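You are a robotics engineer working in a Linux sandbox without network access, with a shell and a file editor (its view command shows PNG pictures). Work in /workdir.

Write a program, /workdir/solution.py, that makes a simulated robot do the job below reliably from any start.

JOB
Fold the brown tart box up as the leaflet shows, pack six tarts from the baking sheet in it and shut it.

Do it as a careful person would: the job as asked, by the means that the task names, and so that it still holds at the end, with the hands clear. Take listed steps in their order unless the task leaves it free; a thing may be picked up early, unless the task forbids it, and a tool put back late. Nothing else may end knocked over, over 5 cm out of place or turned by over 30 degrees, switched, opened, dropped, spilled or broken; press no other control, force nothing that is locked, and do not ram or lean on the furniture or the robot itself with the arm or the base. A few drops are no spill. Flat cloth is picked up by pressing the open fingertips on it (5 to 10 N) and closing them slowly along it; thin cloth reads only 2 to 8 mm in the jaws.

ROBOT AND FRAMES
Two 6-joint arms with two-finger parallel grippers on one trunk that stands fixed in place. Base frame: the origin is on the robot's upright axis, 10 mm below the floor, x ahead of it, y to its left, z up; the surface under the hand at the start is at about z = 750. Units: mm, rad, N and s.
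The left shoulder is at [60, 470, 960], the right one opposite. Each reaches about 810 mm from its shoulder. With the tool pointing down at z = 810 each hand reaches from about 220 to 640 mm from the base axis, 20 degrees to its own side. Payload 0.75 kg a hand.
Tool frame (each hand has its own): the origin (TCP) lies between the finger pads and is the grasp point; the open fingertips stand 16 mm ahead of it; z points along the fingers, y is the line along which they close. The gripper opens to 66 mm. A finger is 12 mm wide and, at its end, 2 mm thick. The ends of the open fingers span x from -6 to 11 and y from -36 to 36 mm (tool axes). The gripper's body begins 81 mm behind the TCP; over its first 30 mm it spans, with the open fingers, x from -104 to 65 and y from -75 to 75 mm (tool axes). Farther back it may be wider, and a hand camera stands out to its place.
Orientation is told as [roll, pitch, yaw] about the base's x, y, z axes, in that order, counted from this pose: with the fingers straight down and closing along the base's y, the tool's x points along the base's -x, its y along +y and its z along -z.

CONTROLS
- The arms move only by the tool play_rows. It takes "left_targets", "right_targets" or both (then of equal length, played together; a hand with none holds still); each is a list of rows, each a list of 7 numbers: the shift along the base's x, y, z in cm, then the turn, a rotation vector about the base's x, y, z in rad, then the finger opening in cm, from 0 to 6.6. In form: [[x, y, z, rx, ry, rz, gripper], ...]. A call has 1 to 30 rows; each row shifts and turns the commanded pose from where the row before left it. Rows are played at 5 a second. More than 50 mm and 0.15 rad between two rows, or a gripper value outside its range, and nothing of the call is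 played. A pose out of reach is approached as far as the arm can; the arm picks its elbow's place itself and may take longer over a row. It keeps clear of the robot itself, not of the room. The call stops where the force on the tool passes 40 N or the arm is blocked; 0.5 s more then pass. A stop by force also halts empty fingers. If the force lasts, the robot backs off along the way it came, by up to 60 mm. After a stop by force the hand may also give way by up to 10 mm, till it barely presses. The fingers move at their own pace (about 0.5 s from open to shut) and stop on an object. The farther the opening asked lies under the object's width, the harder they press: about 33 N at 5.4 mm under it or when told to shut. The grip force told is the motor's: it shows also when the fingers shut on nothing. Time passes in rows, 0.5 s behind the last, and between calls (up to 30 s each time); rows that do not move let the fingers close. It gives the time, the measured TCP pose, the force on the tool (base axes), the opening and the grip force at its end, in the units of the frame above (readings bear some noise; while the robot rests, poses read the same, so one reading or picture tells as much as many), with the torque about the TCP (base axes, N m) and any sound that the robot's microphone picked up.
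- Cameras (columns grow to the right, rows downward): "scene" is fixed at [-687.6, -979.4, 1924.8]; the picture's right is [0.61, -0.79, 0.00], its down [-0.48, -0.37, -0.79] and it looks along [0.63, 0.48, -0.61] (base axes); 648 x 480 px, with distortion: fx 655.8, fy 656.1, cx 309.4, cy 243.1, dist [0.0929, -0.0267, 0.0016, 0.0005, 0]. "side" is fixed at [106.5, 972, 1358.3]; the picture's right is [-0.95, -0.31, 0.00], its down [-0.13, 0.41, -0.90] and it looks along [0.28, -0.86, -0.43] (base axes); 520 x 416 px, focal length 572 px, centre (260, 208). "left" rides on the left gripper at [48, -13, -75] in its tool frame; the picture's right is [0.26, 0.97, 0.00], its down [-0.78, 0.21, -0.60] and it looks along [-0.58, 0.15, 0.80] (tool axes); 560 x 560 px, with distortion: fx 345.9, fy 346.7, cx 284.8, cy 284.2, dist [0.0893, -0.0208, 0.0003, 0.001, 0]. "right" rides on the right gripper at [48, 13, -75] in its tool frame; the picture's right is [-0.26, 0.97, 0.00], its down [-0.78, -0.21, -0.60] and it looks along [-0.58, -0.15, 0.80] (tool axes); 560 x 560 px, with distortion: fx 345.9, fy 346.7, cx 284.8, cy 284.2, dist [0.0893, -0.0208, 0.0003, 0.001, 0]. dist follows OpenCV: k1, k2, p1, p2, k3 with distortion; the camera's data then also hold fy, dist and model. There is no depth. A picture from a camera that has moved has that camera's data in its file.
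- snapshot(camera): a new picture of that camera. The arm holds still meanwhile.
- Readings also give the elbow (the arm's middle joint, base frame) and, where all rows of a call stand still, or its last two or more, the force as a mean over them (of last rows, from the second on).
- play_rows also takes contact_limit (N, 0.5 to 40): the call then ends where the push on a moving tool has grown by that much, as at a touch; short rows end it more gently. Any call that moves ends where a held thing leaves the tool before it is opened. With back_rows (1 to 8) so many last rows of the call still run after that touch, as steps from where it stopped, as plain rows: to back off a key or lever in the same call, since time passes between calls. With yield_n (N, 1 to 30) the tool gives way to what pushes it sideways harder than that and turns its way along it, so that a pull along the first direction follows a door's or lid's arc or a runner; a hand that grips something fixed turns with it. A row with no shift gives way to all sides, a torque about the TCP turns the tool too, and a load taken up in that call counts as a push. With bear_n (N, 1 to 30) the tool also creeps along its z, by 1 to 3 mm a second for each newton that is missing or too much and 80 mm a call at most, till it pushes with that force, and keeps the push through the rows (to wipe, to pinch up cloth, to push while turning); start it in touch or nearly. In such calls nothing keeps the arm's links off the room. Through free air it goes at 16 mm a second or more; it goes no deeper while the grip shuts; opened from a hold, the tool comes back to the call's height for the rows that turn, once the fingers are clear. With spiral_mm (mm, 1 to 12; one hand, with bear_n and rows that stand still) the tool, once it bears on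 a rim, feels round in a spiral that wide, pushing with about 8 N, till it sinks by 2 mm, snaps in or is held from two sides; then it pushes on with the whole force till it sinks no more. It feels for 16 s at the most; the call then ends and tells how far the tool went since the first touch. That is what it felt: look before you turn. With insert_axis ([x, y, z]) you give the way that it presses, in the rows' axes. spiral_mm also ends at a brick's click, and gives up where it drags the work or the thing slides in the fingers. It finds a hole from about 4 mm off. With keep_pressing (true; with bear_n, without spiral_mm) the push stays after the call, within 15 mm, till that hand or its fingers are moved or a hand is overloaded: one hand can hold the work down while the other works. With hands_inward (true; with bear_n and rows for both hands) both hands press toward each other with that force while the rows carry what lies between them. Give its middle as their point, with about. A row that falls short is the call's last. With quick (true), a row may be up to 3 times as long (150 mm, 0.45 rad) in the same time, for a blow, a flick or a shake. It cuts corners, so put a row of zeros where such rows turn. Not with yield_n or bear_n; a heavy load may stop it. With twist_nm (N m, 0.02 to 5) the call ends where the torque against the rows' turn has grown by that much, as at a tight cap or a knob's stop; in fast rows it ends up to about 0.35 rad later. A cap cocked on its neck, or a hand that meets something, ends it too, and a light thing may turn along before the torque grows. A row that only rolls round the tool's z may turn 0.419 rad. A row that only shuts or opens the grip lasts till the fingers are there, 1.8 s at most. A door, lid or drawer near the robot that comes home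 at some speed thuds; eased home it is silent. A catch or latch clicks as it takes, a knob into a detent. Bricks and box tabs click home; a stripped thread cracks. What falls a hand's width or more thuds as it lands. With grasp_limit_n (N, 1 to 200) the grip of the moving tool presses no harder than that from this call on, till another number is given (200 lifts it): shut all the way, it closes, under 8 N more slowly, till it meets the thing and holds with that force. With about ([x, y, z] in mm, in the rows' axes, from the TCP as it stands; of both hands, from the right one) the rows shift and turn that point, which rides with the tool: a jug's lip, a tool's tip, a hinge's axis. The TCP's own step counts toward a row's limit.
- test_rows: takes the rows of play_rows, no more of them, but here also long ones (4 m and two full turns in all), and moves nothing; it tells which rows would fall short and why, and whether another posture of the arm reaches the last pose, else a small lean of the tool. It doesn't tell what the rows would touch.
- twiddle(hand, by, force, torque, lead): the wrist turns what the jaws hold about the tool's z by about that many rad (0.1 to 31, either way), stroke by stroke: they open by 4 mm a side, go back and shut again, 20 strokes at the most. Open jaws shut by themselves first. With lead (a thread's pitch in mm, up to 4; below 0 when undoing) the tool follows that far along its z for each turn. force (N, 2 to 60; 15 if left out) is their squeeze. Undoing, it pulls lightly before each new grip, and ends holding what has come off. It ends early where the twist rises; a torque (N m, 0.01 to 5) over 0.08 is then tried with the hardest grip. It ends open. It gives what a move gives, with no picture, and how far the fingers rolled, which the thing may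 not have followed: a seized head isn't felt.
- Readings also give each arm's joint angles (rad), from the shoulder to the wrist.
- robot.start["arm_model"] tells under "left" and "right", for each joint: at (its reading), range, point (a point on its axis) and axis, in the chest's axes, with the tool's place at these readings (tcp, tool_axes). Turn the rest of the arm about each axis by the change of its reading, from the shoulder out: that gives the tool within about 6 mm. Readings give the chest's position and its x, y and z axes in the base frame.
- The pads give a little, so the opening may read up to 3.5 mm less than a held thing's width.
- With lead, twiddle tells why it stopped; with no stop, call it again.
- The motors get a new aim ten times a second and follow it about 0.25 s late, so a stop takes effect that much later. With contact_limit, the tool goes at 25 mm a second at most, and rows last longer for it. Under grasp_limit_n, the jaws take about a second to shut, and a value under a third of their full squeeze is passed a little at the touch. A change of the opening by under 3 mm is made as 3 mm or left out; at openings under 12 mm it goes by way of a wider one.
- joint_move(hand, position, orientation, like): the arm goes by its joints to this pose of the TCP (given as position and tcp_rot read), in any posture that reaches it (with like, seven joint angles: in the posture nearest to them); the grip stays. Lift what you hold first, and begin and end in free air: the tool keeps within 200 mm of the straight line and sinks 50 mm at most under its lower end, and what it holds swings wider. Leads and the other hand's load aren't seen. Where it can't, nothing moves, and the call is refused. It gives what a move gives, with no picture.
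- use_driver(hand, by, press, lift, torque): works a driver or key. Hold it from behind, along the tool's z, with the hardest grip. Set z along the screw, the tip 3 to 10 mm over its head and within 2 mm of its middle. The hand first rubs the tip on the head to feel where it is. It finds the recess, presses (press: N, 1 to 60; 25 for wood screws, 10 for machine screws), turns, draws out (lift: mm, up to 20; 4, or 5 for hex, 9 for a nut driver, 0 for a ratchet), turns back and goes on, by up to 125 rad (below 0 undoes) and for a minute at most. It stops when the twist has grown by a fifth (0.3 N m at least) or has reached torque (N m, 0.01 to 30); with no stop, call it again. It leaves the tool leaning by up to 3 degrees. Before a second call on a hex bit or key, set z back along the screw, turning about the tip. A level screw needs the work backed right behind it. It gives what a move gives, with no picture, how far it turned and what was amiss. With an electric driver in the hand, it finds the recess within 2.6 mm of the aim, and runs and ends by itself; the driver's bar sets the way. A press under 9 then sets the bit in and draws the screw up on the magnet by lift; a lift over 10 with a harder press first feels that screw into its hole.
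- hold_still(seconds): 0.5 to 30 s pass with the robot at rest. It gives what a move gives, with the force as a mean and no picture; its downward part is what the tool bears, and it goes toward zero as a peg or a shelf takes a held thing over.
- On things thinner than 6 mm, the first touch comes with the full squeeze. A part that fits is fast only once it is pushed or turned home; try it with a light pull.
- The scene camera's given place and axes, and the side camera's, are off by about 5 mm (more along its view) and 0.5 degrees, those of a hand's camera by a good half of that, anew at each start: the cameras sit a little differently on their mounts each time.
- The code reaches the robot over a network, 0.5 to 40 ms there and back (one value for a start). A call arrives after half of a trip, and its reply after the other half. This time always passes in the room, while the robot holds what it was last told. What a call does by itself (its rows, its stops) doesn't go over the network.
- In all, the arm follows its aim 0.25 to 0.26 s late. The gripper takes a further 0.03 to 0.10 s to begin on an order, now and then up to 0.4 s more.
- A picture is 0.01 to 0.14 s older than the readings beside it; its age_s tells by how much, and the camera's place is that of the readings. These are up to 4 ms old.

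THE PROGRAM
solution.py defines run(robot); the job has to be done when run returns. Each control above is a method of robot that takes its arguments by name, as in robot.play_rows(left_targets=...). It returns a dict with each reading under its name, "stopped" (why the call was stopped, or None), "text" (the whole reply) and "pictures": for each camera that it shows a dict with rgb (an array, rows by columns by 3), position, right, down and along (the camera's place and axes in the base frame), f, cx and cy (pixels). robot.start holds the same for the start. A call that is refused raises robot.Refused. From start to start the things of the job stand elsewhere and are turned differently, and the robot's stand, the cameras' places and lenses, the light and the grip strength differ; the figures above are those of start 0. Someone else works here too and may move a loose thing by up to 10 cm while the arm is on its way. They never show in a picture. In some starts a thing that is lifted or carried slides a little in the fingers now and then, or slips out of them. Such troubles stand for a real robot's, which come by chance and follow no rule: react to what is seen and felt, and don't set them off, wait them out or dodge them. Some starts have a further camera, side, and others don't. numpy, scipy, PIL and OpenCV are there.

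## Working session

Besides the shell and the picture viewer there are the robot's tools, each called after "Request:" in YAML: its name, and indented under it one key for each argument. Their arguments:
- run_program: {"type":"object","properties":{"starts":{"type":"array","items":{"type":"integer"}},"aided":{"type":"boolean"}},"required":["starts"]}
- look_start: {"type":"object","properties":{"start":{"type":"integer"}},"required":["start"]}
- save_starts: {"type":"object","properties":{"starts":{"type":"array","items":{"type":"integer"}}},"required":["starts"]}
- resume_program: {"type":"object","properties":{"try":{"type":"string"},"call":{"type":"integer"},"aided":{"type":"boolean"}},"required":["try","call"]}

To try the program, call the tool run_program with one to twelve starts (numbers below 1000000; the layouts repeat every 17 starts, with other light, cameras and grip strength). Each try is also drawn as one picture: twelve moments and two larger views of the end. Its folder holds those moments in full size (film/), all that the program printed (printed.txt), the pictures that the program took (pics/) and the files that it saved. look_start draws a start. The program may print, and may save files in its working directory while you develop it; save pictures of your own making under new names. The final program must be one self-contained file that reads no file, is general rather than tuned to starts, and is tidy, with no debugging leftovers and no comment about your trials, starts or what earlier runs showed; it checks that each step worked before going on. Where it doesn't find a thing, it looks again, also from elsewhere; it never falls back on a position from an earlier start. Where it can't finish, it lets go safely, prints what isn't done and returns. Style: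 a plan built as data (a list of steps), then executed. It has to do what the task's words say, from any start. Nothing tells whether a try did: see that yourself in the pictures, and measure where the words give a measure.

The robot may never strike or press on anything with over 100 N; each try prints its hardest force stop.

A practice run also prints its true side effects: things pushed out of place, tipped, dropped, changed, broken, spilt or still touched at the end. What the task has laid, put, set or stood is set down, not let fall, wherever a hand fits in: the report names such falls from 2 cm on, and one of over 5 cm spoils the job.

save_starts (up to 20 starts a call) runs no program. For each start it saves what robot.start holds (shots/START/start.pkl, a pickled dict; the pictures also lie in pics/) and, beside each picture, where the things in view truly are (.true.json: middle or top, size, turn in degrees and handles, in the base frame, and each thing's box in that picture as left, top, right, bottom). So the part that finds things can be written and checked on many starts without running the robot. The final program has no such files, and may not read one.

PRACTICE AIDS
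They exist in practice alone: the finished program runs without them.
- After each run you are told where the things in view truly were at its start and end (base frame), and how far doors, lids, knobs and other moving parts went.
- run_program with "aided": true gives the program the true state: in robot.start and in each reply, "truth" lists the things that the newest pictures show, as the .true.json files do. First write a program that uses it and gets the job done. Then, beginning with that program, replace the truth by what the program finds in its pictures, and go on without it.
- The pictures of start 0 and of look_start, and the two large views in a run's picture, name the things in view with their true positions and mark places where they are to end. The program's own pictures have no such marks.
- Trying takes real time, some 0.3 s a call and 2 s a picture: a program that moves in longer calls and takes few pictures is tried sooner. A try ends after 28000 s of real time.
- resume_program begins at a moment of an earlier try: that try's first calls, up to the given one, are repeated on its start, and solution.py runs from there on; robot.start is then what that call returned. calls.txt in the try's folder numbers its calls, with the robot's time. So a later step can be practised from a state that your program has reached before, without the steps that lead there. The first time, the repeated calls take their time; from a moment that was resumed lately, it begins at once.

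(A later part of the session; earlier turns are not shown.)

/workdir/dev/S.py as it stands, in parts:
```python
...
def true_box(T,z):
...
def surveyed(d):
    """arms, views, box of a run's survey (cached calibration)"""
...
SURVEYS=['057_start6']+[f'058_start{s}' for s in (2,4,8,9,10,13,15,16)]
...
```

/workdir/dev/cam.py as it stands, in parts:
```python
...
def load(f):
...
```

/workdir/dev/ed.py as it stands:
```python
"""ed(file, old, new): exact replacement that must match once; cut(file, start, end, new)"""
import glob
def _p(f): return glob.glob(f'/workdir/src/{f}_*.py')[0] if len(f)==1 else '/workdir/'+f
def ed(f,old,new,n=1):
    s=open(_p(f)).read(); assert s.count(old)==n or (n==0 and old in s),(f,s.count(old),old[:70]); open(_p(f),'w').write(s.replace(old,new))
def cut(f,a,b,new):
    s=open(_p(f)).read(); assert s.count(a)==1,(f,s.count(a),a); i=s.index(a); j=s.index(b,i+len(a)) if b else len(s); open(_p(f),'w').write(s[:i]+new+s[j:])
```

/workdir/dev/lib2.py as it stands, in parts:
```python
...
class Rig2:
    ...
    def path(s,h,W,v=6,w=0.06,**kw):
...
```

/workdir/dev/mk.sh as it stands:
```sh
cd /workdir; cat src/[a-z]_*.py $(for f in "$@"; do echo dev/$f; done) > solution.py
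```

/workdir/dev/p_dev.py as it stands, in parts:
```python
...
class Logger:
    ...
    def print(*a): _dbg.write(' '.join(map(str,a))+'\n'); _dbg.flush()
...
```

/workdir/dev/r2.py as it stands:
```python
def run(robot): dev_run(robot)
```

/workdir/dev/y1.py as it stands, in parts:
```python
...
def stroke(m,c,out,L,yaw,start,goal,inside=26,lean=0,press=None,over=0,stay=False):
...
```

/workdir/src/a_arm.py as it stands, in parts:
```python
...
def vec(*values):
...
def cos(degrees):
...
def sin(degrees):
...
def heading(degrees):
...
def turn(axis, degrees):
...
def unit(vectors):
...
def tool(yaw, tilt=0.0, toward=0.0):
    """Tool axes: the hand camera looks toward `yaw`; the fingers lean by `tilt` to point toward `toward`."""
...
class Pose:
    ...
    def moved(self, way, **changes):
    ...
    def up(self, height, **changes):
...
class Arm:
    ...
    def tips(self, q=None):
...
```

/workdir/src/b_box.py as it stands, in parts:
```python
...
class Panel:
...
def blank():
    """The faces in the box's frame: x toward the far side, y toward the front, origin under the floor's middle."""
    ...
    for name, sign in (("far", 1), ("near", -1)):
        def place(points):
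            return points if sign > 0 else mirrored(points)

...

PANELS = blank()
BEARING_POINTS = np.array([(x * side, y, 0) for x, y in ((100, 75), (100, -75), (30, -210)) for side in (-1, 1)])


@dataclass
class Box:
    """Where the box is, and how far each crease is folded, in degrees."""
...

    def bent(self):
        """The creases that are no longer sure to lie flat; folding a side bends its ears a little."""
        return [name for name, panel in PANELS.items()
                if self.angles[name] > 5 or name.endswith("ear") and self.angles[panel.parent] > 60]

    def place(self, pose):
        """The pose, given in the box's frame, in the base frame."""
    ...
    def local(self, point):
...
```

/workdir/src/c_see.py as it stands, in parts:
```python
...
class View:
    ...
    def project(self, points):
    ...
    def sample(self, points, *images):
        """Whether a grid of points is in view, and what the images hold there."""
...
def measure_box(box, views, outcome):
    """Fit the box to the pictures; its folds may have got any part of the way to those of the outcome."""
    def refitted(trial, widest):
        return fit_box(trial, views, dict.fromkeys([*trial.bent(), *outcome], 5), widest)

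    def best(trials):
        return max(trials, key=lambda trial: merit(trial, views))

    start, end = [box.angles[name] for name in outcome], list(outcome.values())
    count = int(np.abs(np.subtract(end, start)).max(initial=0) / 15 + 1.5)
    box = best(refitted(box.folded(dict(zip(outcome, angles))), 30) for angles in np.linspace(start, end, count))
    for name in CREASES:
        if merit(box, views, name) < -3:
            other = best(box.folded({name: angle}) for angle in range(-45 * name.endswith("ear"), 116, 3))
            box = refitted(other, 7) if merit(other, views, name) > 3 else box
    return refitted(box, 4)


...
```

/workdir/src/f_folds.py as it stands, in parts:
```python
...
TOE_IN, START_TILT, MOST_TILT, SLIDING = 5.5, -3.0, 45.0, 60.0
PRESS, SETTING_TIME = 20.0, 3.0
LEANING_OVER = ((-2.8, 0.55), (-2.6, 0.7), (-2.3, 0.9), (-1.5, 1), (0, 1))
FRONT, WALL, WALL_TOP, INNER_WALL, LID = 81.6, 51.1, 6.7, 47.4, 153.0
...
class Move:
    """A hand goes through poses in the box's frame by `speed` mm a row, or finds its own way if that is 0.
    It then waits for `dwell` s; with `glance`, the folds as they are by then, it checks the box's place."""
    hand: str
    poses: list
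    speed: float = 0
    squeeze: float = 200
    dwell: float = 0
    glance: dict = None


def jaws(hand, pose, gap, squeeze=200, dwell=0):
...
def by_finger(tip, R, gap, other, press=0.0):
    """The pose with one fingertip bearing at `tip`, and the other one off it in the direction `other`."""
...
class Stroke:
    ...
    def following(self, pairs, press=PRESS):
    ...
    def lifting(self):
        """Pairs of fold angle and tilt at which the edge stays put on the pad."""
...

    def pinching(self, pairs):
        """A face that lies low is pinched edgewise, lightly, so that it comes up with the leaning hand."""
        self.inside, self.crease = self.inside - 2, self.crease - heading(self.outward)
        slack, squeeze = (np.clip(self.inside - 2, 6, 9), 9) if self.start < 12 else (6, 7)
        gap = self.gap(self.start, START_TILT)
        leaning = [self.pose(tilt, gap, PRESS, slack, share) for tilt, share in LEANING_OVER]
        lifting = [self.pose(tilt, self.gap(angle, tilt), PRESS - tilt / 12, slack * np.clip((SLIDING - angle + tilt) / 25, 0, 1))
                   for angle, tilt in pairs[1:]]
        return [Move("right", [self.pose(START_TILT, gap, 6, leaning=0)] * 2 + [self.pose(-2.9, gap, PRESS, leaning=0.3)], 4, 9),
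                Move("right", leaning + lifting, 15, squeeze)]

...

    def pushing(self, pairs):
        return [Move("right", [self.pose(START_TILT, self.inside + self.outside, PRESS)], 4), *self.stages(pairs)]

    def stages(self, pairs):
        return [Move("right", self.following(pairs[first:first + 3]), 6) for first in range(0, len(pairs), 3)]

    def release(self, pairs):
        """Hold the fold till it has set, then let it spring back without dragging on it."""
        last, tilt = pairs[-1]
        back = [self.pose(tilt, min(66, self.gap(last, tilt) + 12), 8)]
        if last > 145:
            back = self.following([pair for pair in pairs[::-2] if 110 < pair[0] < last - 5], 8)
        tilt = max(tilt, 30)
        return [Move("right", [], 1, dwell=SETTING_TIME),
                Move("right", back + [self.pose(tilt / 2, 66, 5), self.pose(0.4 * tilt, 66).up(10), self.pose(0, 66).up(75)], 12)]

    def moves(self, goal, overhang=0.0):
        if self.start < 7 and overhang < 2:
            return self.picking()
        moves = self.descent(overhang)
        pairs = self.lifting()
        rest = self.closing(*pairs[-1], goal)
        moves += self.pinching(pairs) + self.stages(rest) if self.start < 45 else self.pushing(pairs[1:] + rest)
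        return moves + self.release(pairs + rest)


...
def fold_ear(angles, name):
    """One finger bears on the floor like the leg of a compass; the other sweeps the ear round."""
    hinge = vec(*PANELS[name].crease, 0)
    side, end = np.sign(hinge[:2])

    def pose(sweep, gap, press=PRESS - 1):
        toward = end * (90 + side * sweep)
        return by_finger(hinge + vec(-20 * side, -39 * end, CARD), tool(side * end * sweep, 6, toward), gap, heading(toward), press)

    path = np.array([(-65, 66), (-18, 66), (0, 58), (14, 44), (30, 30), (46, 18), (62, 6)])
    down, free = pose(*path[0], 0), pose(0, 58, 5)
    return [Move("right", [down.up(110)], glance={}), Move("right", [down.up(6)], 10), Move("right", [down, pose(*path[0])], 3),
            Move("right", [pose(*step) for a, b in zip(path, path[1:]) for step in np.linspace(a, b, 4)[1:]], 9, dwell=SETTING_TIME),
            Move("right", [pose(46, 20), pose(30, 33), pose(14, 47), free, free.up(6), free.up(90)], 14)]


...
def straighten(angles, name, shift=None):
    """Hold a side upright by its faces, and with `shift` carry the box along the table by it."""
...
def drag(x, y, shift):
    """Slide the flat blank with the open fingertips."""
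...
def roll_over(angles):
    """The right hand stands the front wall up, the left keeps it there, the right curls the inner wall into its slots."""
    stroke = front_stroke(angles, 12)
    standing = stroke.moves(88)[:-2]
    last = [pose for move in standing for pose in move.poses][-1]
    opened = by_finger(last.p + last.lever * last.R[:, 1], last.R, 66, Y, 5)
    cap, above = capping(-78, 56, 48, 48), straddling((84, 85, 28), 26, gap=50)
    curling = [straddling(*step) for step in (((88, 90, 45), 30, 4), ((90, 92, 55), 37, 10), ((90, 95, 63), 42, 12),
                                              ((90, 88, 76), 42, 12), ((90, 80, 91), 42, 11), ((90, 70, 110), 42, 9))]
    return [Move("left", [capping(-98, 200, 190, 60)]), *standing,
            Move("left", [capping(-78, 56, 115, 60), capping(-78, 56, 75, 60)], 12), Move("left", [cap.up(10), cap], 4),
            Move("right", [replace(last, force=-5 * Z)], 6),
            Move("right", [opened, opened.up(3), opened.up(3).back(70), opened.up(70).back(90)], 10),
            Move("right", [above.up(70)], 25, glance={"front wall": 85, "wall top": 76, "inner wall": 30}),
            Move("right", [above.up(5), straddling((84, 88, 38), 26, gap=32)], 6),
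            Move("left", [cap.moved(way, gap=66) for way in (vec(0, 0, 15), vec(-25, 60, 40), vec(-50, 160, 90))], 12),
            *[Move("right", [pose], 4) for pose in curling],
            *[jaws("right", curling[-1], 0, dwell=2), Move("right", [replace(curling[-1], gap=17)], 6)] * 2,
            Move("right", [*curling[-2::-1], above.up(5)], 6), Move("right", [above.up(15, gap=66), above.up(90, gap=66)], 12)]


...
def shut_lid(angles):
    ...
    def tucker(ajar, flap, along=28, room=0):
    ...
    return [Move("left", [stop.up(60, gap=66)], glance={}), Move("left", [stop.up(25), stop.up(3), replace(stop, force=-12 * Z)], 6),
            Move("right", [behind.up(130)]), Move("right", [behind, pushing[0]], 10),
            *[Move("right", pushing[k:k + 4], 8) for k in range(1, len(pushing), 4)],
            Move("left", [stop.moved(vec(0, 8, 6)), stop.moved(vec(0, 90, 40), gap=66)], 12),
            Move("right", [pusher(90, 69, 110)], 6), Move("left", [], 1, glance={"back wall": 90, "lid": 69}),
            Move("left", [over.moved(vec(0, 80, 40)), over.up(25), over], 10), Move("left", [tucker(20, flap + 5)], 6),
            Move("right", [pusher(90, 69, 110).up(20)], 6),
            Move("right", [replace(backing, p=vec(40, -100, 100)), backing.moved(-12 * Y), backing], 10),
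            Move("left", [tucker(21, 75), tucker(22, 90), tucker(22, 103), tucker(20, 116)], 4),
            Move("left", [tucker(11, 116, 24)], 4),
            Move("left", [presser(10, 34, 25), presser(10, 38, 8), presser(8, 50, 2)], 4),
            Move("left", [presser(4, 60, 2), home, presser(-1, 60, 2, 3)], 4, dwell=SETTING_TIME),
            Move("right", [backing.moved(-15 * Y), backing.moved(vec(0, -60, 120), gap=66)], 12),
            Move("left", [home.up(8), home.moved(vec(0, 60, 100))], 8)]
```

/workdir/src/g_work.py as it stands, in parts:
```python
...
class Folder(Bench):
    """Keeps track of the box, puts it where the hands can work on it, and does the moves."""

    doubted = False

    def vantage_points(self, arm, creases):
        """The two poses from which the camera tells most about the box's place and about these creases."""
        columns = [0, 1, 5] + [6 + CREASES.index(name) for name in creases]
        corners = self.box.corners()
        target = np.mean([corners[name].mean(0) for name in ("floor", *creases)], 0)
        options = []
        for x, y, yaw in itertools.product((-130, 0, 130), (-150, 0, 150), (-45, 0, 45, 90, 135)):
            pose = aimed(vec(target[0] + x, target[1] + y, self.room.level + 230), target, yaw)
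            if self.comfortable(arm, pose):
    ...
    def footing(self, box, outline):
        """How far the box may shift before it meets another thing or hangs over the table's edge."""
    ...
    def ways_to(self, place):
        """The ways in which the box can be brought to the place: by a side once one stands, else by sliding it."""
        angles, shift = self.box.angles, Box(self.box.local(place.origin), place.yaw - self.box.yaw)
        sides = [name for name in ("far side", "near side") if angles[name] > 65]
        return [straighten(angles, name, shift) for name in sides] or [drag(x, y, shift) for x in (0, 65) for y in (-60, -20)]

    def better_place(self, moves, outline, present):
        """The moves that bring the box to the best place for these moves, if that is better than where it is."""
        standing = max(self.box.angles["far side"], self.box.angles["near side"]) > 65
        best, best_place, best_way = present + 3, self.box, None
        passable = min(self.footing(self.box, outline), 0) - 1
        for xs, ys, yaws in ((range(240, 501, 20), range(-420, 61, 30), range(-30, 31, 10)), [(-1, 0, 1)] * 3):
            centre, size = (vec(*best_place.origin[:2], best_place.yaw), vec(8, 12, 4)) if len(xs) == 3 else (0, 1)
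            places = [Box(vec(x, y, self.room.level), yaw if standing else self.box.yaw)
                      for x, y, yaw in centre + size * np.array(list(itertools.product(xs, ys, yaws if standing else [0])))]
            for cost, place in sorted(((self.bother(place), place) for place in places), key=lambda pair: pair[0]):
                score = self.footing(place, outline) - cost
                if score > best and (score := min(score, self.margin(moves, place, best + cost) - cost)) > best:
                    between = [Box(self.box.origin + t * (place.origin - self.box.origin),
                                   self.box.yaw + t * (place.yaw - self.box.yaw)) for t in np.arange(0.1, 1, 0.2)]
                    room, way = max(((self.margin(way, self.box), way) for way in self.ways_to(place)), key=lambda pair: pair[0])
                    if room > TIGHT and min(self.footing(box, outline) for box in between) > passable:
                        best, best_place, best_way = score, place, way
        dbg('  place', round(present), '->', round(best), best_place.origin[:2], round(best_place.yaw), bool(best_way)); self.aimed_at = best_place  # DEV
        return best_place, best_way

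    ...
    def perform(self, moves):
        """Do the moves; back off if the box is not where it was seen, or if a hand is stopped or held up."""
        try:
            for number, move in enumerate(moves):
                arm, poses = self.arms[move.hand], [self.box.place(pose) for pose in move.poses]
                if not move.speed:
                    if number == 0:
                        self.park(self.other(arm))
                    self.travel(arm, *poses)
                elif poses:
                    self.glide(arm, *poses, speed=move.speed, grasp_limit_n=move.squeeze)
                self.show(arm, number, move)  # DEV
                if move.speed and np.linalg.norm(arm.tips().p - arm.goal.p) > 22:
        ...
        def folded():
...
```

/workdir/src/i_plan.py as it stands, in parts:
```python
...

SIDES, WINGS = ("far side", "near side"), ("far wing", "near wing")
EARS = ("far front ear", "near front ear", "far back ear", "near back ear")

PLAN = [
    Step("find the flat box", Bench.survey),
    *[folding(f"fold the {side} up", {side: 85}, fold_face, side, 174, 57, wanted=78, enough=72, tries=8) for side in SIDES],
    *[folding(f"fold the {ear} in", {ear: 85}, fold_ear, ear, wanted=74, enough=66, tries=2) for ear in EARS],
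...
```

```bash
cd /workdir/dev && python3 - <<'E'
from ed import *
ed('f','''    It then waits for `dwell` s; with `glance`, the folds as they are by then, it checks the box's place."""''','''    It then waits for `dwell` s; with `glance`, the folds as they are by then, it checks the box's place.
    `when` tells from how far the hand is off its last pose whether the move is called for."""''')
ed('f','    glance: dict = None\n','    glance: dict = None\n    when: callable = None\n')
cut('f','    def pinching(self, pairs):','    def pushing','''    def pinched(self, pairs, slack):
        """The poses of a lift in which the jaws may close by `slack`, though not till a finger slides onto the crease."""
        def pose(angle, tilt, share=1.0):
            room = (self.inside - 2.4) * cos(tilt) if self.inside > 4 else slack
            return self.pose(tilt, self.gap(angle, tilt), PRESS - max(tilt, 0) / 12,
                             min(room, slack * np.clip((SLIDING - angle + tilt) / 25, 0, 1)), share)

        return [pose(self.start, *step) for step in LEANING_OVER] + [pose(*pair) for pair in pairs[1:]]

    def pinching(self, pairs):
        """A face that lies low is pinched edgewise, lightly, so that it comes up with the leaning hand."""
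        slack, squeeze = (9, 9) if self.start < 12 else (6, 7)
        self.inside, self.crease = self.inside - 2, self.crease - heading(self.outward)
        gap = self.gap(self.start, START_TILT)
        return [Move("right", [self.pose(START_TILT, gap, 6, leaning=0)] * 2 + [self.pose(START_TILT, gap, PRESS, leaning=0.3)], 4, 9),
                Move("right", self.pinched(pairs, slack), 15, squeeze)]

    def picking(self):
        """A flat face is first nudged along the table by the outer finger, which so comes to lie against its edge."""
        self.inside = min(self.most_inside, 65.5 - self.length)
        gap, out = self.inside + self.length, heading(self.outward)
        edge = by_finger(self.crease + self.length * out + 0.5 * Z, tool((self.outward + 90) % 180, -5, self.outward), gap, -out)
        before, after = edge.moved(5 * out), edge.moved(-6 * out)
        self.crease = self.crease - 5.5 * out
        pairs = self.lifting()
        first, *lifting = self.pinched(pairs, 12)
        return [Move("right", [before.up(75)], glance={}), Move("right", [before.up(6)], 10), Move("right", [before, after], 2),
                *[Move("right", [after.up(height)], 1, when=lambda miss: miss @ out > 4.5) for height in (1.5, 3)],
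                Move("right", [replace(first, gap=gap)], 4, 11), jaws("right", first, first.gap, 11),
                Move("right", lifting, 15, 11), *self.release(pairs)]

''')
ed('f','LEANING_OVER = ((-2.8, 0.55), (-2.6, 0.7), (-2.3, 0.9), (-1.5, 1), (0, 1))','LEANING_OVER = ((-3.2, 0.55), (-2.9, 0.7), (-2.5, 0.9), (-1.6, 1), (0, 1))')
cut('f','    def stages(self, pairs):','    def moves','''    def stages(self, pairs):
        """Push the face over in short moves; near the end, only for as long as it gives."""
        return [Move("right", self.following(pairs[first:first + 2]), 6,
                     when=(lambda miss: miss[2] < 4) if pairs[first][0] > 150 else None) for first in range(0, len(pairs), 2)]

    def release(self, pairs):
        """Hold the fold till it has set, then let it spring back without dragging on it."""
        last, tilt = pairs[-1]
        back = [self.pose(tilt, min(66, self.gap(last, tilt) + wider), 7) for wider in (0, 12)]
        if last > 145:
            back = self.following([pair for pair in pairs[::-1] if 110 < pair[0] < last - 12][::2], 8)
        tilt = max(tilt, 30)
        return [Move("right", [], 1, dwell=SETTING_TIME), Move("right", back, 4),
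                Move("right", [self.pose(tilt / 2, 66, 4), self.pose(0.4 * tilt, 66).up(10), self.pose(0, 66).up(75)], 11)]

''')
ed('f','standing = stroke.moves(88)[:-2]','standing = stroke.moves(88)[:-3]')
# ears
ed('f','def pose(sweep, gap, press=PRESS - 1):','def pose(sweep, gap, press=PRESS + 1):')
ed('f','''            Move("right", [pose(*step) for a, b in zip(path, path[1:]) for step in np.linspace(a, b, 4)[1:]], 9, dwell=SETTING_TIME),
''','''            *[Move("right", [pose(*step) for step in np.linspace(a, b, 4)[1:]], 9) for a, b in zip(path, path[1:])],
            Move("right", [], 1, dwell=SETTING_TIME),
''')
ed('f','[(-65, 66), (-18, 66), (0, 58)','[(-65, 66), (-45, 66), (-18, 66), (0, 58)')
# tuck
ed('f','''tucker(22, 103), tucker(20, 116)], 4),
            Move("left", [tucker(11, 116, 24)], 4),
''','''tucker(22, 103), tucker(20, 120)], 4),
            Move("left", [tucker(11, 120, 24)], 4),
            *[Move("left", [tucker(22, more - 12), tucker(22, more), tucker(20, more), tucker(11, more, 24)], 4,
                   when=lambda miss: miss[2] > 6) for more in (132, 144, 156)],
''')
ed('g','''                if not move.speed:
                    if number == 0:''','''                if move.when and not move.when((arm.tips().p - arm.goal.p) @ turn(Z, self.box.yaw)):
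                    continue
                if not move.speed:
                    if number == 0:''')
# planner
cut('g','        """The ways in which the box can be brought','    def better_place','''        """The ways in which the box can be brought to the place: by a side that stands, or by sliding it."""
        angles, shift = self.box.angles, Box(self.box.local(place.origin), place.yaw - self.box.yaw)
        return ([straighten(angles, name, shift) for name in SIDES if angles[name] > 65]
                + [drag(*spot, shift) for spot in ((0, -60), (60, 0), (-60, 0)) if not shift.yaw and self.empty])

''')
ed('g','    doubted = False\n\n','    doubted, empty = False, True\n\n')
cut('g','        standing = max(self.box.angles["far side"]','            for cost, place in sorted','''        best, best_place, best_way = present + 3, self.box, None
        passable = min(self.footing(self.box, outline), 0) - 1
        xs, ys, yaws = range(240, 501, 20), range(-420, 61, 30), range(-30, 31, 10)
        for _ in range(2):
            yaws = [self.box.yaw, *yaws] if max(self.box.angles[name] for name in SIDES) > 65 else [self.box.yaw]
            places = [Box(vec(x, y, self.room.level), yaw) for x, y, yaw in itertools.product(xs, ys, yaws)]
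''')
ed('g','''                        best, best_place, best_way = score, place, way
''','''                        best, best_place, best_way = score, place, way
            xs, ys, yaws = vec(*best_place.origin[:2], best_place.yaw)[:, None] + np.outer((8, 12, 4), (-1, 0, 1))
''')
ed('i','''SIDES, WINGS = ("far side", "near side"), ("far wing", "near wing")
EARS = ("far front ear", "near front ear", "far back ear", "near back ear")

''','')
ed('b','PANELS = blank()\n','''PANELS = blank()
SIDES, WINGS = ("far side", "near side"), ("far wing", "near wing")
EARS = ("far front ear", "near front ear", "far back ear", "near back ear")
LOCKED_TRAY = dict.fromkeys((*SIDES, *EARS[:2], "front wall", "wall top", "inner wall"), 90.0)
''')
cut('b','    def bent(self):','    def place','''    def locked(self):
        """The folds that the inner wall's tabs keep fixed, if they are in their slots."""
        rolled = self.angles["front wall"] > 78 and self.angles["wall top"] + self.angles["inner wall"] > 160
        return LOCKED_TRAY if rolled else {}

    def bent(self):
        """The creases that may stand at any angle; folding a side bends its ears a little."""
        return [name for name, panel in PANELS.items() if name not in self.locked()
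                and (self.angles[name] > 5 or name in EARS and self.angles[panel.parent] > 60)]

''')
ed('c','range(-45 * name.endswith("ear"), 116, 3)','range(-45 if name in EARS else 0, 116, 3)')
ed('c','    return refitted(box, 4)\n','    box = refitted(box, 4)\n    return box.folded(box.locked())\n')
ed('i','wanted=78, enough=72, tries=8','wanted=83, enough=78, tries=9')
E
cd .. && sh dev/mk.sh r2.py && python3 -c "import solution" && rm -f dbg.txt det.txt; cd dev; cat t4.py | head -30; timeout 500 python3 t4.py 2>&1 | tail -22 | cut -c1-260
```

```text
"""offline: walk through the plan with nominal angles, print the placements"""
from S import *
import S
S.dbg=lambda *a:None
side=[20,33,55,83]; SEQ={1:[{'far side':a} for a in side],2:[{'near side':a} for a in side],**{3+i:[{e:82}] for i,e in enumerate(EARS)},
7:[{'wall top':12},{'wall top':18}],8:[{'inner wall':9},{'inner wall':18}],9:[{'wall top':48,'inner wall':22}],10:[{'wall top':83}],11:[{'front wall':17},{'front wall':38}],12:[{}],13:[{}],
14:[{'front wall':90,'wall top':83,'inner wall':97,'far side':90,'near side':90}],15:[{'far wing':a} for a in (22,40,65,96)],16:[{'near wing':a} for a in (22,40,65,96)],17:[{'flap':a} for a in (22,40,55)],18:[{}],19:[{}],20:[{'back wall':36}],21:[{}]}
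for d in sys.argv[1:] or SURVEYS:
    m=offline(d,None if d in SURVEYS else 1); out=[d[4:],f'({m.box.origin[0]:.0f},{m.box.origin[1]:.0f},{m.box.yaw:.0f})']; t0=time.time()
    def perform(way): p=m.aimed_at; m.box=Box(p.origin,p.yaw,m.box.angles); out.append(f'{k}:({p.origin[0]:.0f},{p.origin[1]:.0f},{p.yaw:.0f})')
    m.perform=perform; m.look=lambda *a:None
    for k,step in enumerate(s for s in PLAN if s.action in (Folder.fold,Bench.survey)):
        least=99
        for ch in SEQ.get(k,[]):
            try: mv=m.prepare(step.details[0])
            except Failed: mv=step.details[0](m.box.angles)
            least=min(least,m.margin(mv,m.box)); m.box.angles.update(ch)
        if least<8: out.append(f'[{k}!{least:.0f}]')
    print(*out,round(time.time()-t0),'s')
start6 (265,-220,1) 1:(292,-222,1) 2:(420,-318,1) 3:(348,-318,0) 4:(392,-288,0) 5:(348,-288,0) 6:(388,-180,0) 7:(388,-210,0) 14:(360,-228,0) 15:(360,-90,-6) 16:(408,-378,10) 18:(360,-120,0) 9 s
start2 (326,-305,-24) 2:(400,-330,-10) 3:(348,-330,0) 4:(380,-300,-6) 5:(340,-300,0) 6:(408,-252,-10) 13:(360,-252,0) 15:(400,-150,-26) 16:(380,-420,10) 18:(328,-132,0) 19:(348,-132,6) 20:(328,-132,0) 9 s
start4 (341,-240,-25) 2:(380,-162,-25) 3:(340,-168,0) 4:(388,-168,-6) 5:(340,-168,0) 6:(392,-168,-10) 7:(360,-168,0) 15:(360,-72,-6) 16:(388,-408,10) 18:(348,-132,0) 7 s
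start8 (435,-289,11) 1:(352,-240,11) 2:(420,-240,0) 15:(452,-162,-20) 16:(472,-162,0) 18:(352,-132,-4) 21:(352,-120,-4) 7 s
start9 (336,-265,28) 1:(288,-192,28) 1:(272,-168,28) 1:(280,-162,28) 2:(420,-210,0) 15:(348,-90,-10) 16:(452,-108,0) 18:(368,-108,0) 8 s
start10 (358,-93,28) 1:(312,-108,28) 2:(420,-138,0) 2:(408,-168,0) 7:(388,-180,0) 15:(320,-60,0) 16:(412,-42,0) 20:(372,-78,0) 7 s
start13 (450,-163,-5) 1:(408,-180,-5) 7:(388,-192,0) 15:(388,-30,0) 16:(412,-30,0) 20:(360,-60,0) 5 s
start15 (346,-70,-18) 2:(420,-168,0) 7:(388,-192,0) 15:(388,-30,0) 20:(360,-60,0) 6 s
start16 (417,-263,10) 1:(420,-210,10) 14:(420,-210,0) 15:(432,-138,-16) 16:(460,-120,0) 18:(368,-120,0) 6 s
```

```bash
cd /workdir/dev && cat > t6.py <<'E'
from S import *
ims=[]
for d in SURVEYS+['065_start1','065_start5','065_start7']:
    arms,V,box=surveyed(d)
    T=[t for v in V for t in v.truth if t['name']=='tart']; c=np.mean([t['centre'] for t in T],0)
    L=[v for v in V if v.arm.name=='left']
    v=min(L,key=lambda v:np.linalg.norm(v.project(c)-(280,240)))
    p=v.project(c).astype(int); p=np.clip(p,140,420)
    ims.append(v.lens['rgb'][p[1]-140:p[1]+140,p[0]-140:p[0]+140])
    if d==SURVEYS[0]: print(T[0]); print([t for t in v.truth if 'sheet' in t['name']])
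    print(d,[tuple(t['size']) for t in v.truth if t['name']=='tart'][:3],round(T[0]['foot_top_z'][1]-box.origin[2],1))
m=np.vstack([np.hstack(ims[i:i+4]) for i in (0,4,8)]); cv2.imwrite('/tmp/m.jpg',m[...,::-1],[1,92])
E
rm -f /tmp/m.jpg; python3 t6.py
```

```text
{'name': 'tart', 'centre': [373.0, 194.0, 760.0], 'size': [51.0, 49.0, 20.0], 'yaw': -57.0, 'tilt': 0, 'foot_top_z': [750.0, 770.0]}
[]
057_start6 [(51.0, 49.0, 20.0), (51.0, 49.0, 20.0), (51.0, 49.0, 20.0)] 23.2
058_start2 [(50.0, 49.0, 22.0), (50.0, 49.0, 22.0), (50.0, 49.0, 22.0)] 27.1
058_start4 [(49.0, 47.0, 22.0), (49.0, 47.0, 22.0), (49.0, 47.0, 22.0)] 20.8
058_start8 [(54.0, 53.0, 20.0), (54.0, 53.0, 20.0), (54.0, 53.0, 20.0)] 21.6
058_start9 [(51.0, 49.0, 21.0), (51.0, 49.0, 21.0), (51.0, 49.0, 21.0)] 24.6
058_start10 [(53.0, 51.0, 22.0), (53.0, 51.0, 22.0), (53.0, 51.0, 22.0)] 23.9
058_start13 [(52.0, 51.0, 20.0), (52.0, 51.0, 20.0), (52.0, 51.0, 20.0)] 21.3
058_start15 [(50.0, 49.0, 21.0), (50.0, 49.0, 21.0), (50.0, 49.0, 21.0)] 25.9
058_start16 [(48.0, 47.0, 22.0), (48.0, 47.0, 22.0), (48.0, 47.0, 22.0)] 26.3
065_start1 [(49.0, 48.0, 20.0), (49.0, 48.0, 20.0), (49.0, 48.0, 20.0)] 22.1
065_start5 [(53.0, 52.0, 20.0), (53.0, 52.0, 20.0), (53.0, 52.0, 20.0)] 23.4
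065_start7 [(48.0, 47.0, 23.0), (48.0, 47.0, 23.0), (48.0, 47.0, 23.0)] 25.1
```

View /tmp/m.jpg

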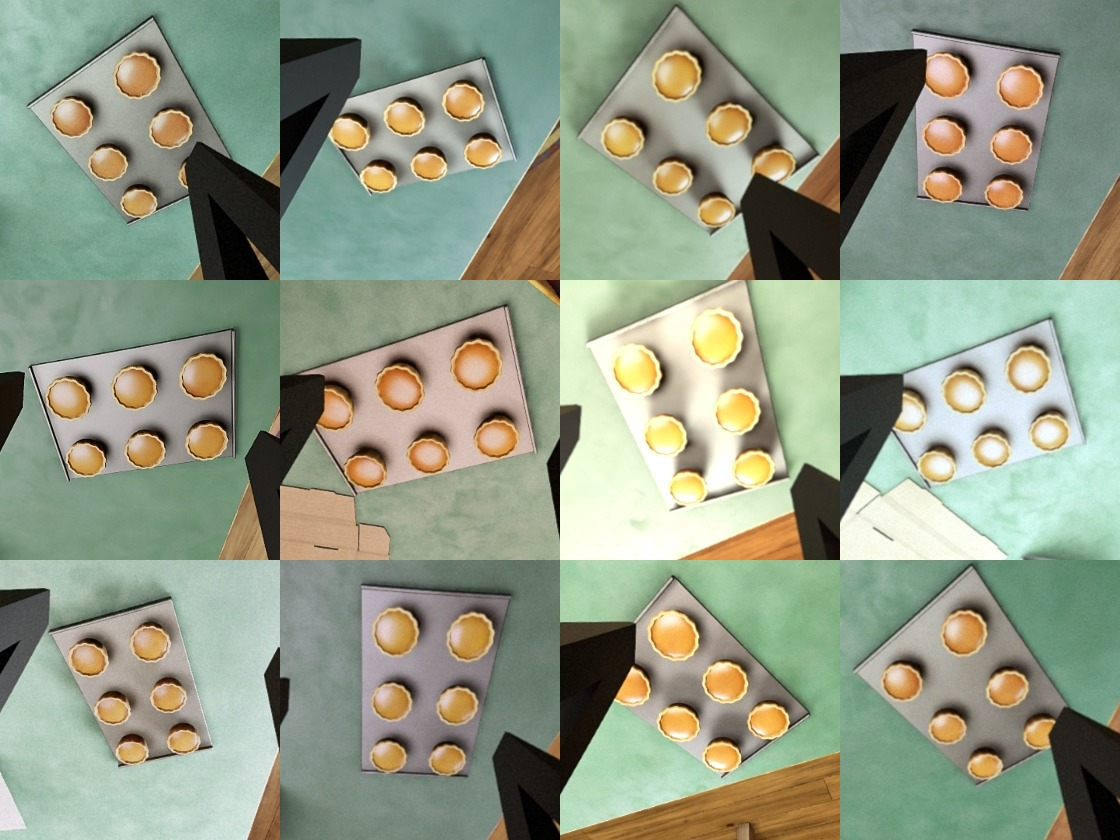

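```bash
cd /workdir && python3 - <<'E'
import json,glob,numpy as np
for s in range(17):
    T={}
    for f in glob.glob(f'shots/{s}/pics/*.true.json'):
        j=json.load(open(f)); j=j if isinstance(j,list) else j.get('things',j)
        for t in j:
            if t['name'] in('tart','baking sheet'): T[tuple(t['centre'])]=t
    P=np.array([k for k,t in T.items() if t['name']=='tart'])[:,:2]; S=[t for t in T.values() if t['name']!='tart'][0]
    a=np.radians(S['yaw']); ymin=S['centre'][1]-(abs(np.sin(a))*S['size'][0]+abs(np.cos(a))*S['size'][1])/2
    P=P[np.argsort(np.hypot(*(P-(60,-470)).T))]
    print(s,[int(v) for v in S['centre'][:2]],'ymin',int(ymin),'L',np.hypot(*(P-(60,470)).T).astype(int),'R',np.hypot(*(P-(60,-470)).T).astype(int))
E
```

```text
0 [520, 89] ymin -42 L [595 664 561 635 535 612] R [639 671 710 738 782 808]
1 [381, 164] ymin 65 L [440 476 370 521 412 462] R [633 680 697 732 741 789]
2 [495, 74] ymin -63 L [653 579 504 672 599 528] R [637 659 689 714 733 760]
3 [462, 207] ymin 95 L [495 554 449 513 409 478] R [702 745 768 806 835 870]Traceback (most recent call last):
  File "<stdin>", line 8, in <module>
IndexError: list index out of range
```

```bash
cd /workdir && python3 - <<'E'
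import json,glob,numpy as np
for s in range(4,17):
    T={}
    for f in glob.glob(f'shots/{s}/pics/*.true.json'):
        j=json.load(open(f)); j=j if isinstance(j,list) else j.get('things',j)
        for t in j:
            if t['name'] in('tart',): T[tuple(t['centre'])]=t
    P=np.array([k for k,t in T.items() if t['name']=='tart'])[:,:2]
    P=P[np.argsort(np.hypot(*(P-(60,-470)).T))]
    print(s,P.mean(0).astype(int),'ymin',int(P[:,1].min()-50),'L',np.hypot(*(P-(60,470)).T).astype(int),'R',np.hypot(*(P-(60,-470)).T).astype(int))
E
```

```text
4 [392 182] ymin 43 L [426 506 397 481 381 469] R [654 656 732 733 809 811]
5 [528 257] ymin 123 L [543 485 597 432 545 499] R [787 832 858 880 899 943]
6 [406 165] ymin 30 L [511 424 505 417 509 423] R [641 661 716 734 789 806]
7 [436 180] ymin 37 L [525 439 518 430 526 439] R [663 675 747 758 830 841]
8 [458  79] ymin -19 L [545 590 475 642 526 585] R [596 647 664 705 711 763]
9 [391 145] ymin 12 L [522 451 547 381 479 414] R [623 668 691 716 731 775]
10 [366 281] ymin 138 L [407 322 402 316 415 331] R [720 741 803 821 886 902]
11 [441 171] ymin 28 L [484 552 448 520 427 502] R [654 672 739 753 825 837]
12 [444 295] ymin 165 L [433 499 386 458 348 427] R [769 819 834 880 900 944]
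13 [441 219] ymin 88 L [463 533 418 494 385 467] R [699 737 771 805 844 875]
14 [405 279] ymin 136 L [460 378 488 299 413 341] R [749 789 823 836 860 903]
15 [350 273] ymin 142 L [389 314 388 311 400 327] R [716 741 787 810 858 880]
16 [493 111] ymin -9 L [573 499 598 527 632 565] R [636 673 708 742 782 813]
```

View /workdir/pics/a.jpg

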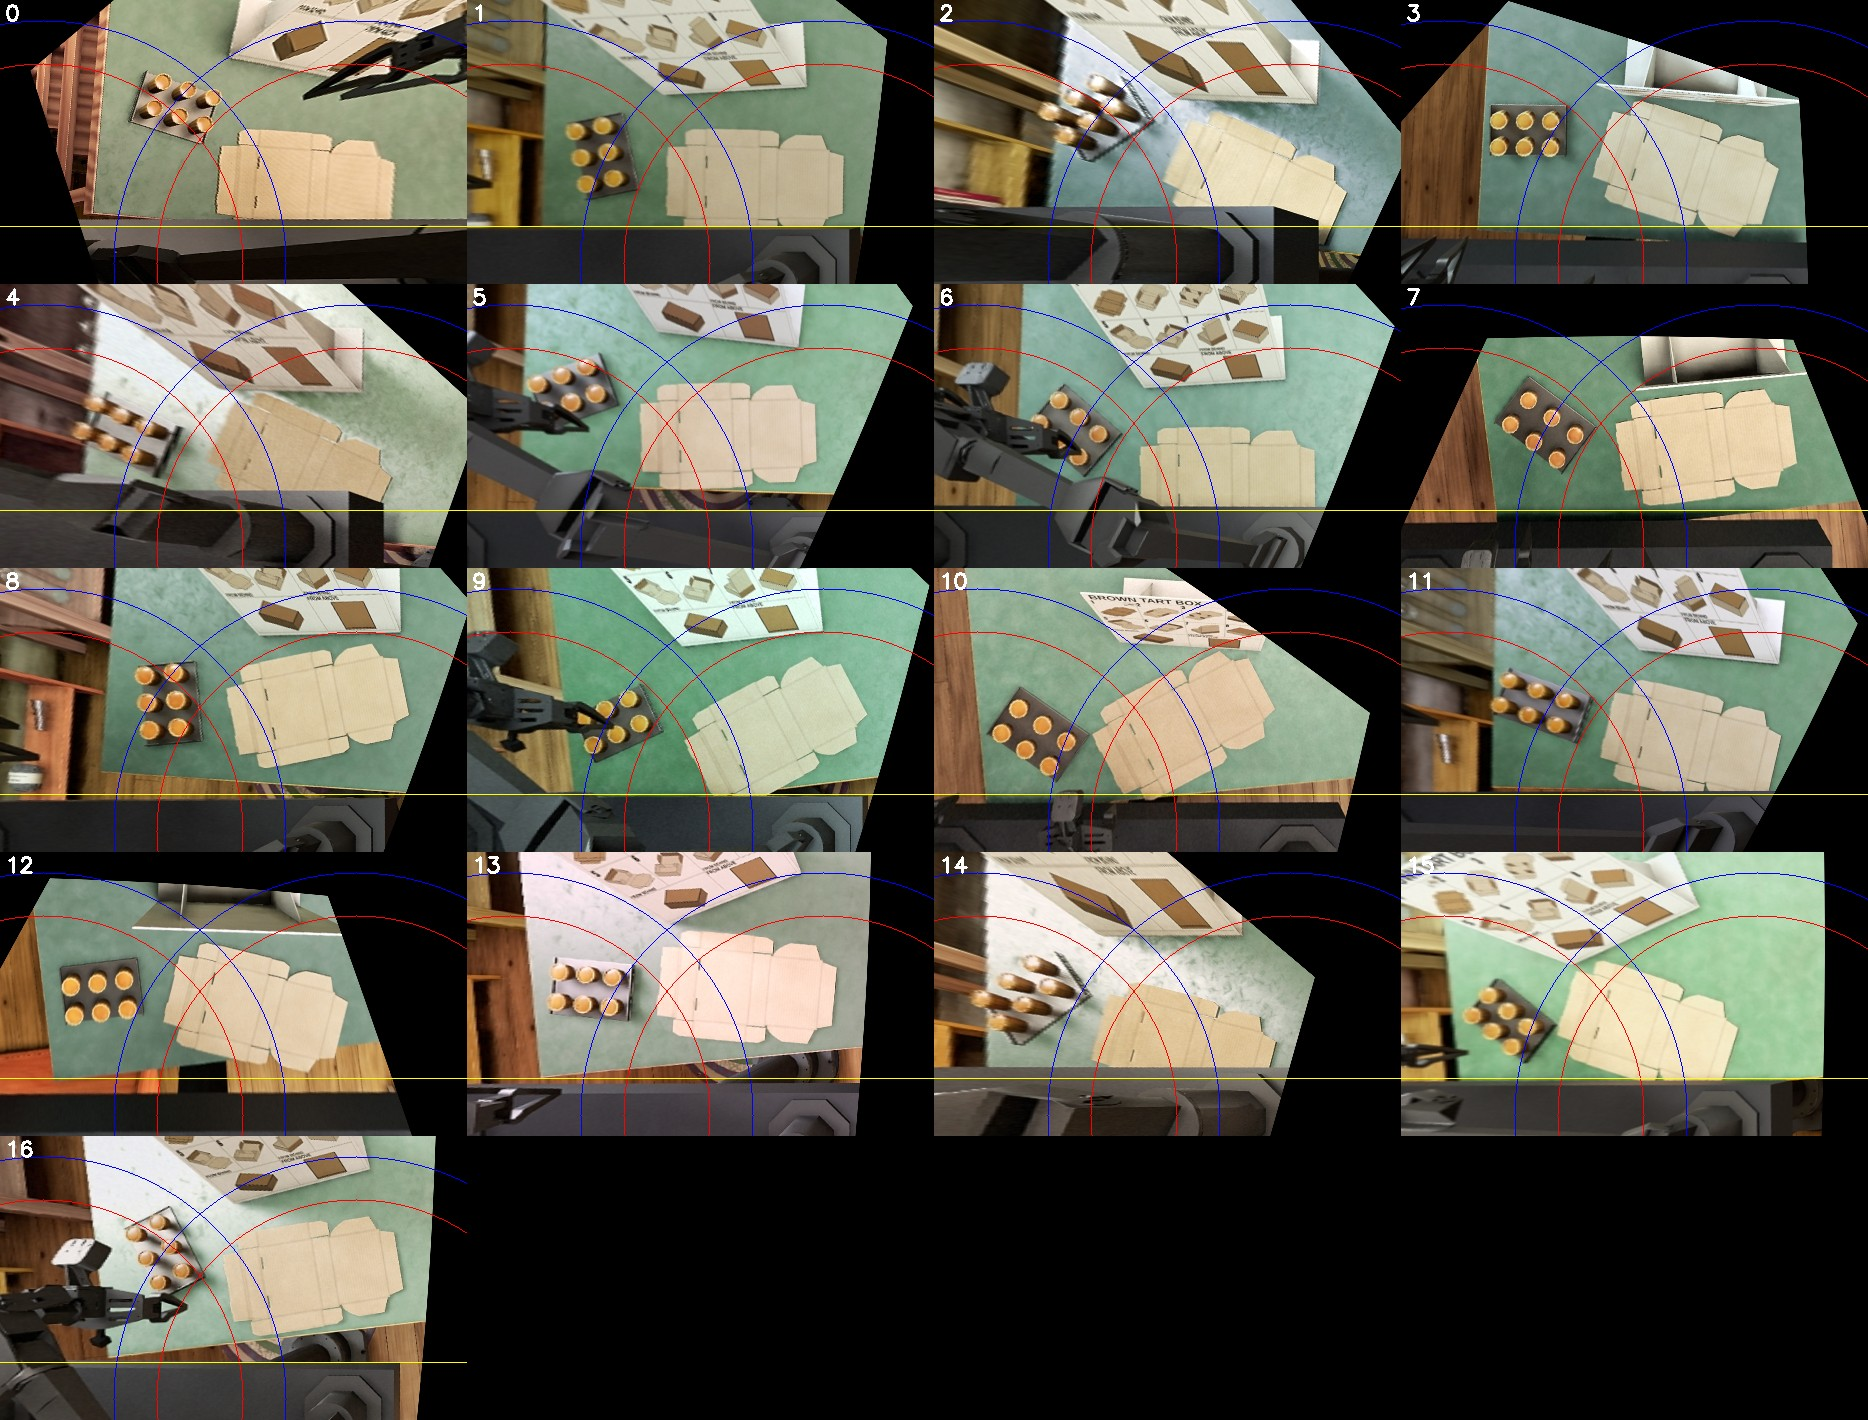

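```bash
cd /workdir && cat > src/h_tarts.py <<'E'


# ---------------------------------------------------------------- the tarts

TART_RADIUS, TART_TOP, TART_GRIP, BOX_HEIGHT = 27.0, 25.0, 3.0, 55.0
SLOTS = np.array([(x, y, TART_TOP - 2) for y in (-34, 26) for x in (59, -59, 0)])


def likeness_to_tart(view, grid, cell):
    """How much more orange than its surroundings, on most sides, a tart's disc is at each point of the grid."""
    red, _, blue = cv2.split(view.rgb)
    seen, orange = view.sample(grid, (red - blue) / (red + blue + 60))
    seen = cv2.distanceTransform(seen.astype(np.uint8), cv2.DIST_L2, 5) * cell > 30
    orange = cv2.GaussianBlur(orange, (0, 0), 2 / cell)

    def ring(radius, direction):
        return cv2.warpAffine(orange, np.c_[np.eye(2), -radius / cell * heading(direction)[:2]], orange.shape[::-1])

    sides = np.sort([ring(18, direction) - ring(31, direction) for direction in np.arange(0, 360, 22.5)], 0)
    return np.where(seen & (unit(view.eye - grid)[..., 2] > 0.6), sides[1:-3].mean(0), np.nan)


def tarts_in(views, centre, span, cell=2.0):
    """The middles of the tarts' tops that the pictures show round the centre, the clearest first."""
    steps = np.arange(-span, span + 1, cell)
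    grid = centre + np.stack(np.meshgrid(steps, steps, 0, indexing="ij"), -1)[:, :, 0]
    maps = np.array([likeness_to_tart(view, grid, cell) for view in views])
    likeness, tarts = np.nansum(maps, 0) / np.maximum(np.isfinite(maps).sum(0), 1), []
    while likeness.max() > 0.04:
        peak = grid[np.unravel_index(likeness.argmax(), likeness.shape)]
        near = np.linalg.norm(grid - peak, axis=-1) < 40
        tarts.append(np.average(grid[near], 0, np.maximum(likeness[near] - 0.7 * likeness.max(), 0)))
        SCORES.append(likeness.max())  # DEV
        likeness[near] = 0
    return tarts
SCORES = []  # DEV
E
cd dev && cat > t6.py <<'E'
from S import *
for d in SURVEYS+['065_start1','065_start5','065_start7']:
    arms,V,box=surveyed(d); B=true_box(V[0].T,0)
    T=np.unique([t['centre'] for v in V for t in v.truth if t['name']=='tart'],axis=0); T=np.array([box.origin+turn(Z,box.yaw)@B.local(t) for t in T]); c=vec(*T.mean(0)[:2],box.origin[2]+25)
    L=[v for v in V if v.arm.name=='left']; o=[]
    for vs in (L[:1],L[1:2],L[2:3],L[:4]):
        SCORES.clear(); t0=time.time(); P=np.array(tarts_in(vs,c,300)).reshape(-1,3); D=cdist(P[:,:2],T[:,:2]).min(1); s=np.array(SCORES); ok=D<12
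        o.append(f'{ok.sum()} min{s[ok].min(initial=9):.2f} e{D[ok].max(initial=0):.1f} f{s[~ok].max(initial=0):.2f}')
    print(d,' | '.join(o),round(time.time()-t0,1))
E
python3 t6.py
```

```text
057_start6 5 min0.17 e5.6 f0.19 | 2 min0.21 e6.0 f0.14 | 5 min0.21 e7.5 f0.04 | 6 min0.20 e2.7 f0.14 0.2
058_start2 4 min0.17 e2.1 f0.13 | 0 min9.00 e0.0 f0.11 | 5 min0.23 e4.6 f0.15 | 5 min0.20 e4.5 f0.15 0.1
058_start4 4 min0.20 e3.9 f0.09 | 2 min0.22 e5.9 f0.11 | 4 min0.19 e8.3 f0.05 | 6 min0.19 e6.2 f0.11 0.1
058_start8 6 min0.17 e2.7 f0.14 | 0 min9.00 e0.0 f0.10 | 5 min0.18 e3.6 f0.08 | 6 min0.17 e3.4 f0.14 0.1
058_start9 5 min0.18 e1.8 f0.18 | 0 min9.00 e0.0 f0.11 | 5 min0.23 e3.9 f0.06 | 6 min0.21 e2.8 f0.12 0.1
058_start10 4 min0.26 e3.7 f0.11 | 4 min0.25 e4.4 f0.07 | 2 min0.28 e5.6 f0.11 | 6 min0.25 e4.3 f0.09 0.1
058_start13 6 min0.15 e7.9 f0.07 | 2 min0.13 e9.3 f0.11 | 2 min0.14 e9.9 f0.13 | 6 min0.13 e6.1 f0.11 0.2
058_start15 5 min0.07 e7.6 f0.05 | 5 min0.07 e8.6 f0.11 | 3 min0.18 e6.9 f0.12 | 6 min0.20 e3.6 f0.12 0.1
058_start16 6 min0.14 e8.2 f0.09 | 0 min9.00 e0.0 f0.07 | 6 min0.07 e10.4 f0.07 | 6 min0.14 e7.3 f0.12 0.1
065_start1 4 min0.22 e5.6 f0.07 | 2 min0.30 e5.2 f0.18 | 6 min0.24 e5.1 f0.05 | 6 min0.24 e4.0 f0.18 0.1
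065_start5 4 min0.16 e8.4 f0.09 | 3 min0.24 e4.7 f0.20 | 4 min0.23 e8.4 f0.09 | 6 min0.19 e5.9 f0.20 0.2
065_start7 6 min0.11 e8.7 f0.23 | 2 min0.16 e5.8 f0.09 | 5 min0.22 e9.1 f0.05 | 6 min0.17 e6.4 f0.23 0.1
```

```bash
cd /workdir/dev && cat > t7.py <<'E'
from S import *
ims=[]
for d in SURVEYS+['065_start1','065_start5','065_start7']:
    arms,V,box=surveyed(d); B=true_box(V[0].T,0)
    T=np.unique([t['centre'] for v in V for t in v.truth if t['name']=='tart'],axis=0); T=np.array([box.origin+turn(Z,box.yaw)@B.local(t) for t in T]); T[:,2]=box.origin[2]+25
    L=[v for v in V if v.arm.name=='left']
    v,t=max(((v,t) for v in L for t in T if v.sample(t[None,None])[0].all()),key=lambda a:unit(a[0].eye-a[1])[2]*-abs(unit(a[0].eye-a[1])[2]-.93)-np.linalg.norm(a[0].eye-a[1])/1500)
    s=np.arange(-40,40,.58); g=t+np.stack(np.meshgrid(s,s,0,indexing='ij'),-1)[:,:,0]
    _,rgb=v.sample(g,v.rgb); r,gr,b=cv2.split(rgb); o=(r-b)/(r+b+60)
    ims.append(np.hstack([rgb,np.dstack([o*400+60]*3)]).clip(0,255))
m=np.vstack([np.hstack(ims[i:i+4]) for i in (0,4,8)]); cv2.imwrite('/tmp/m.jpg',m[...,::-1],[1,92])
E
rm -f /tmp/m.jpg; python3 t7.py
```

```text
[ WARN:0@4.094] global loadsave.cpp:1063 imwrite_ Unsupported depth image for selected encoder is fallbacked to CV_8U.
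```

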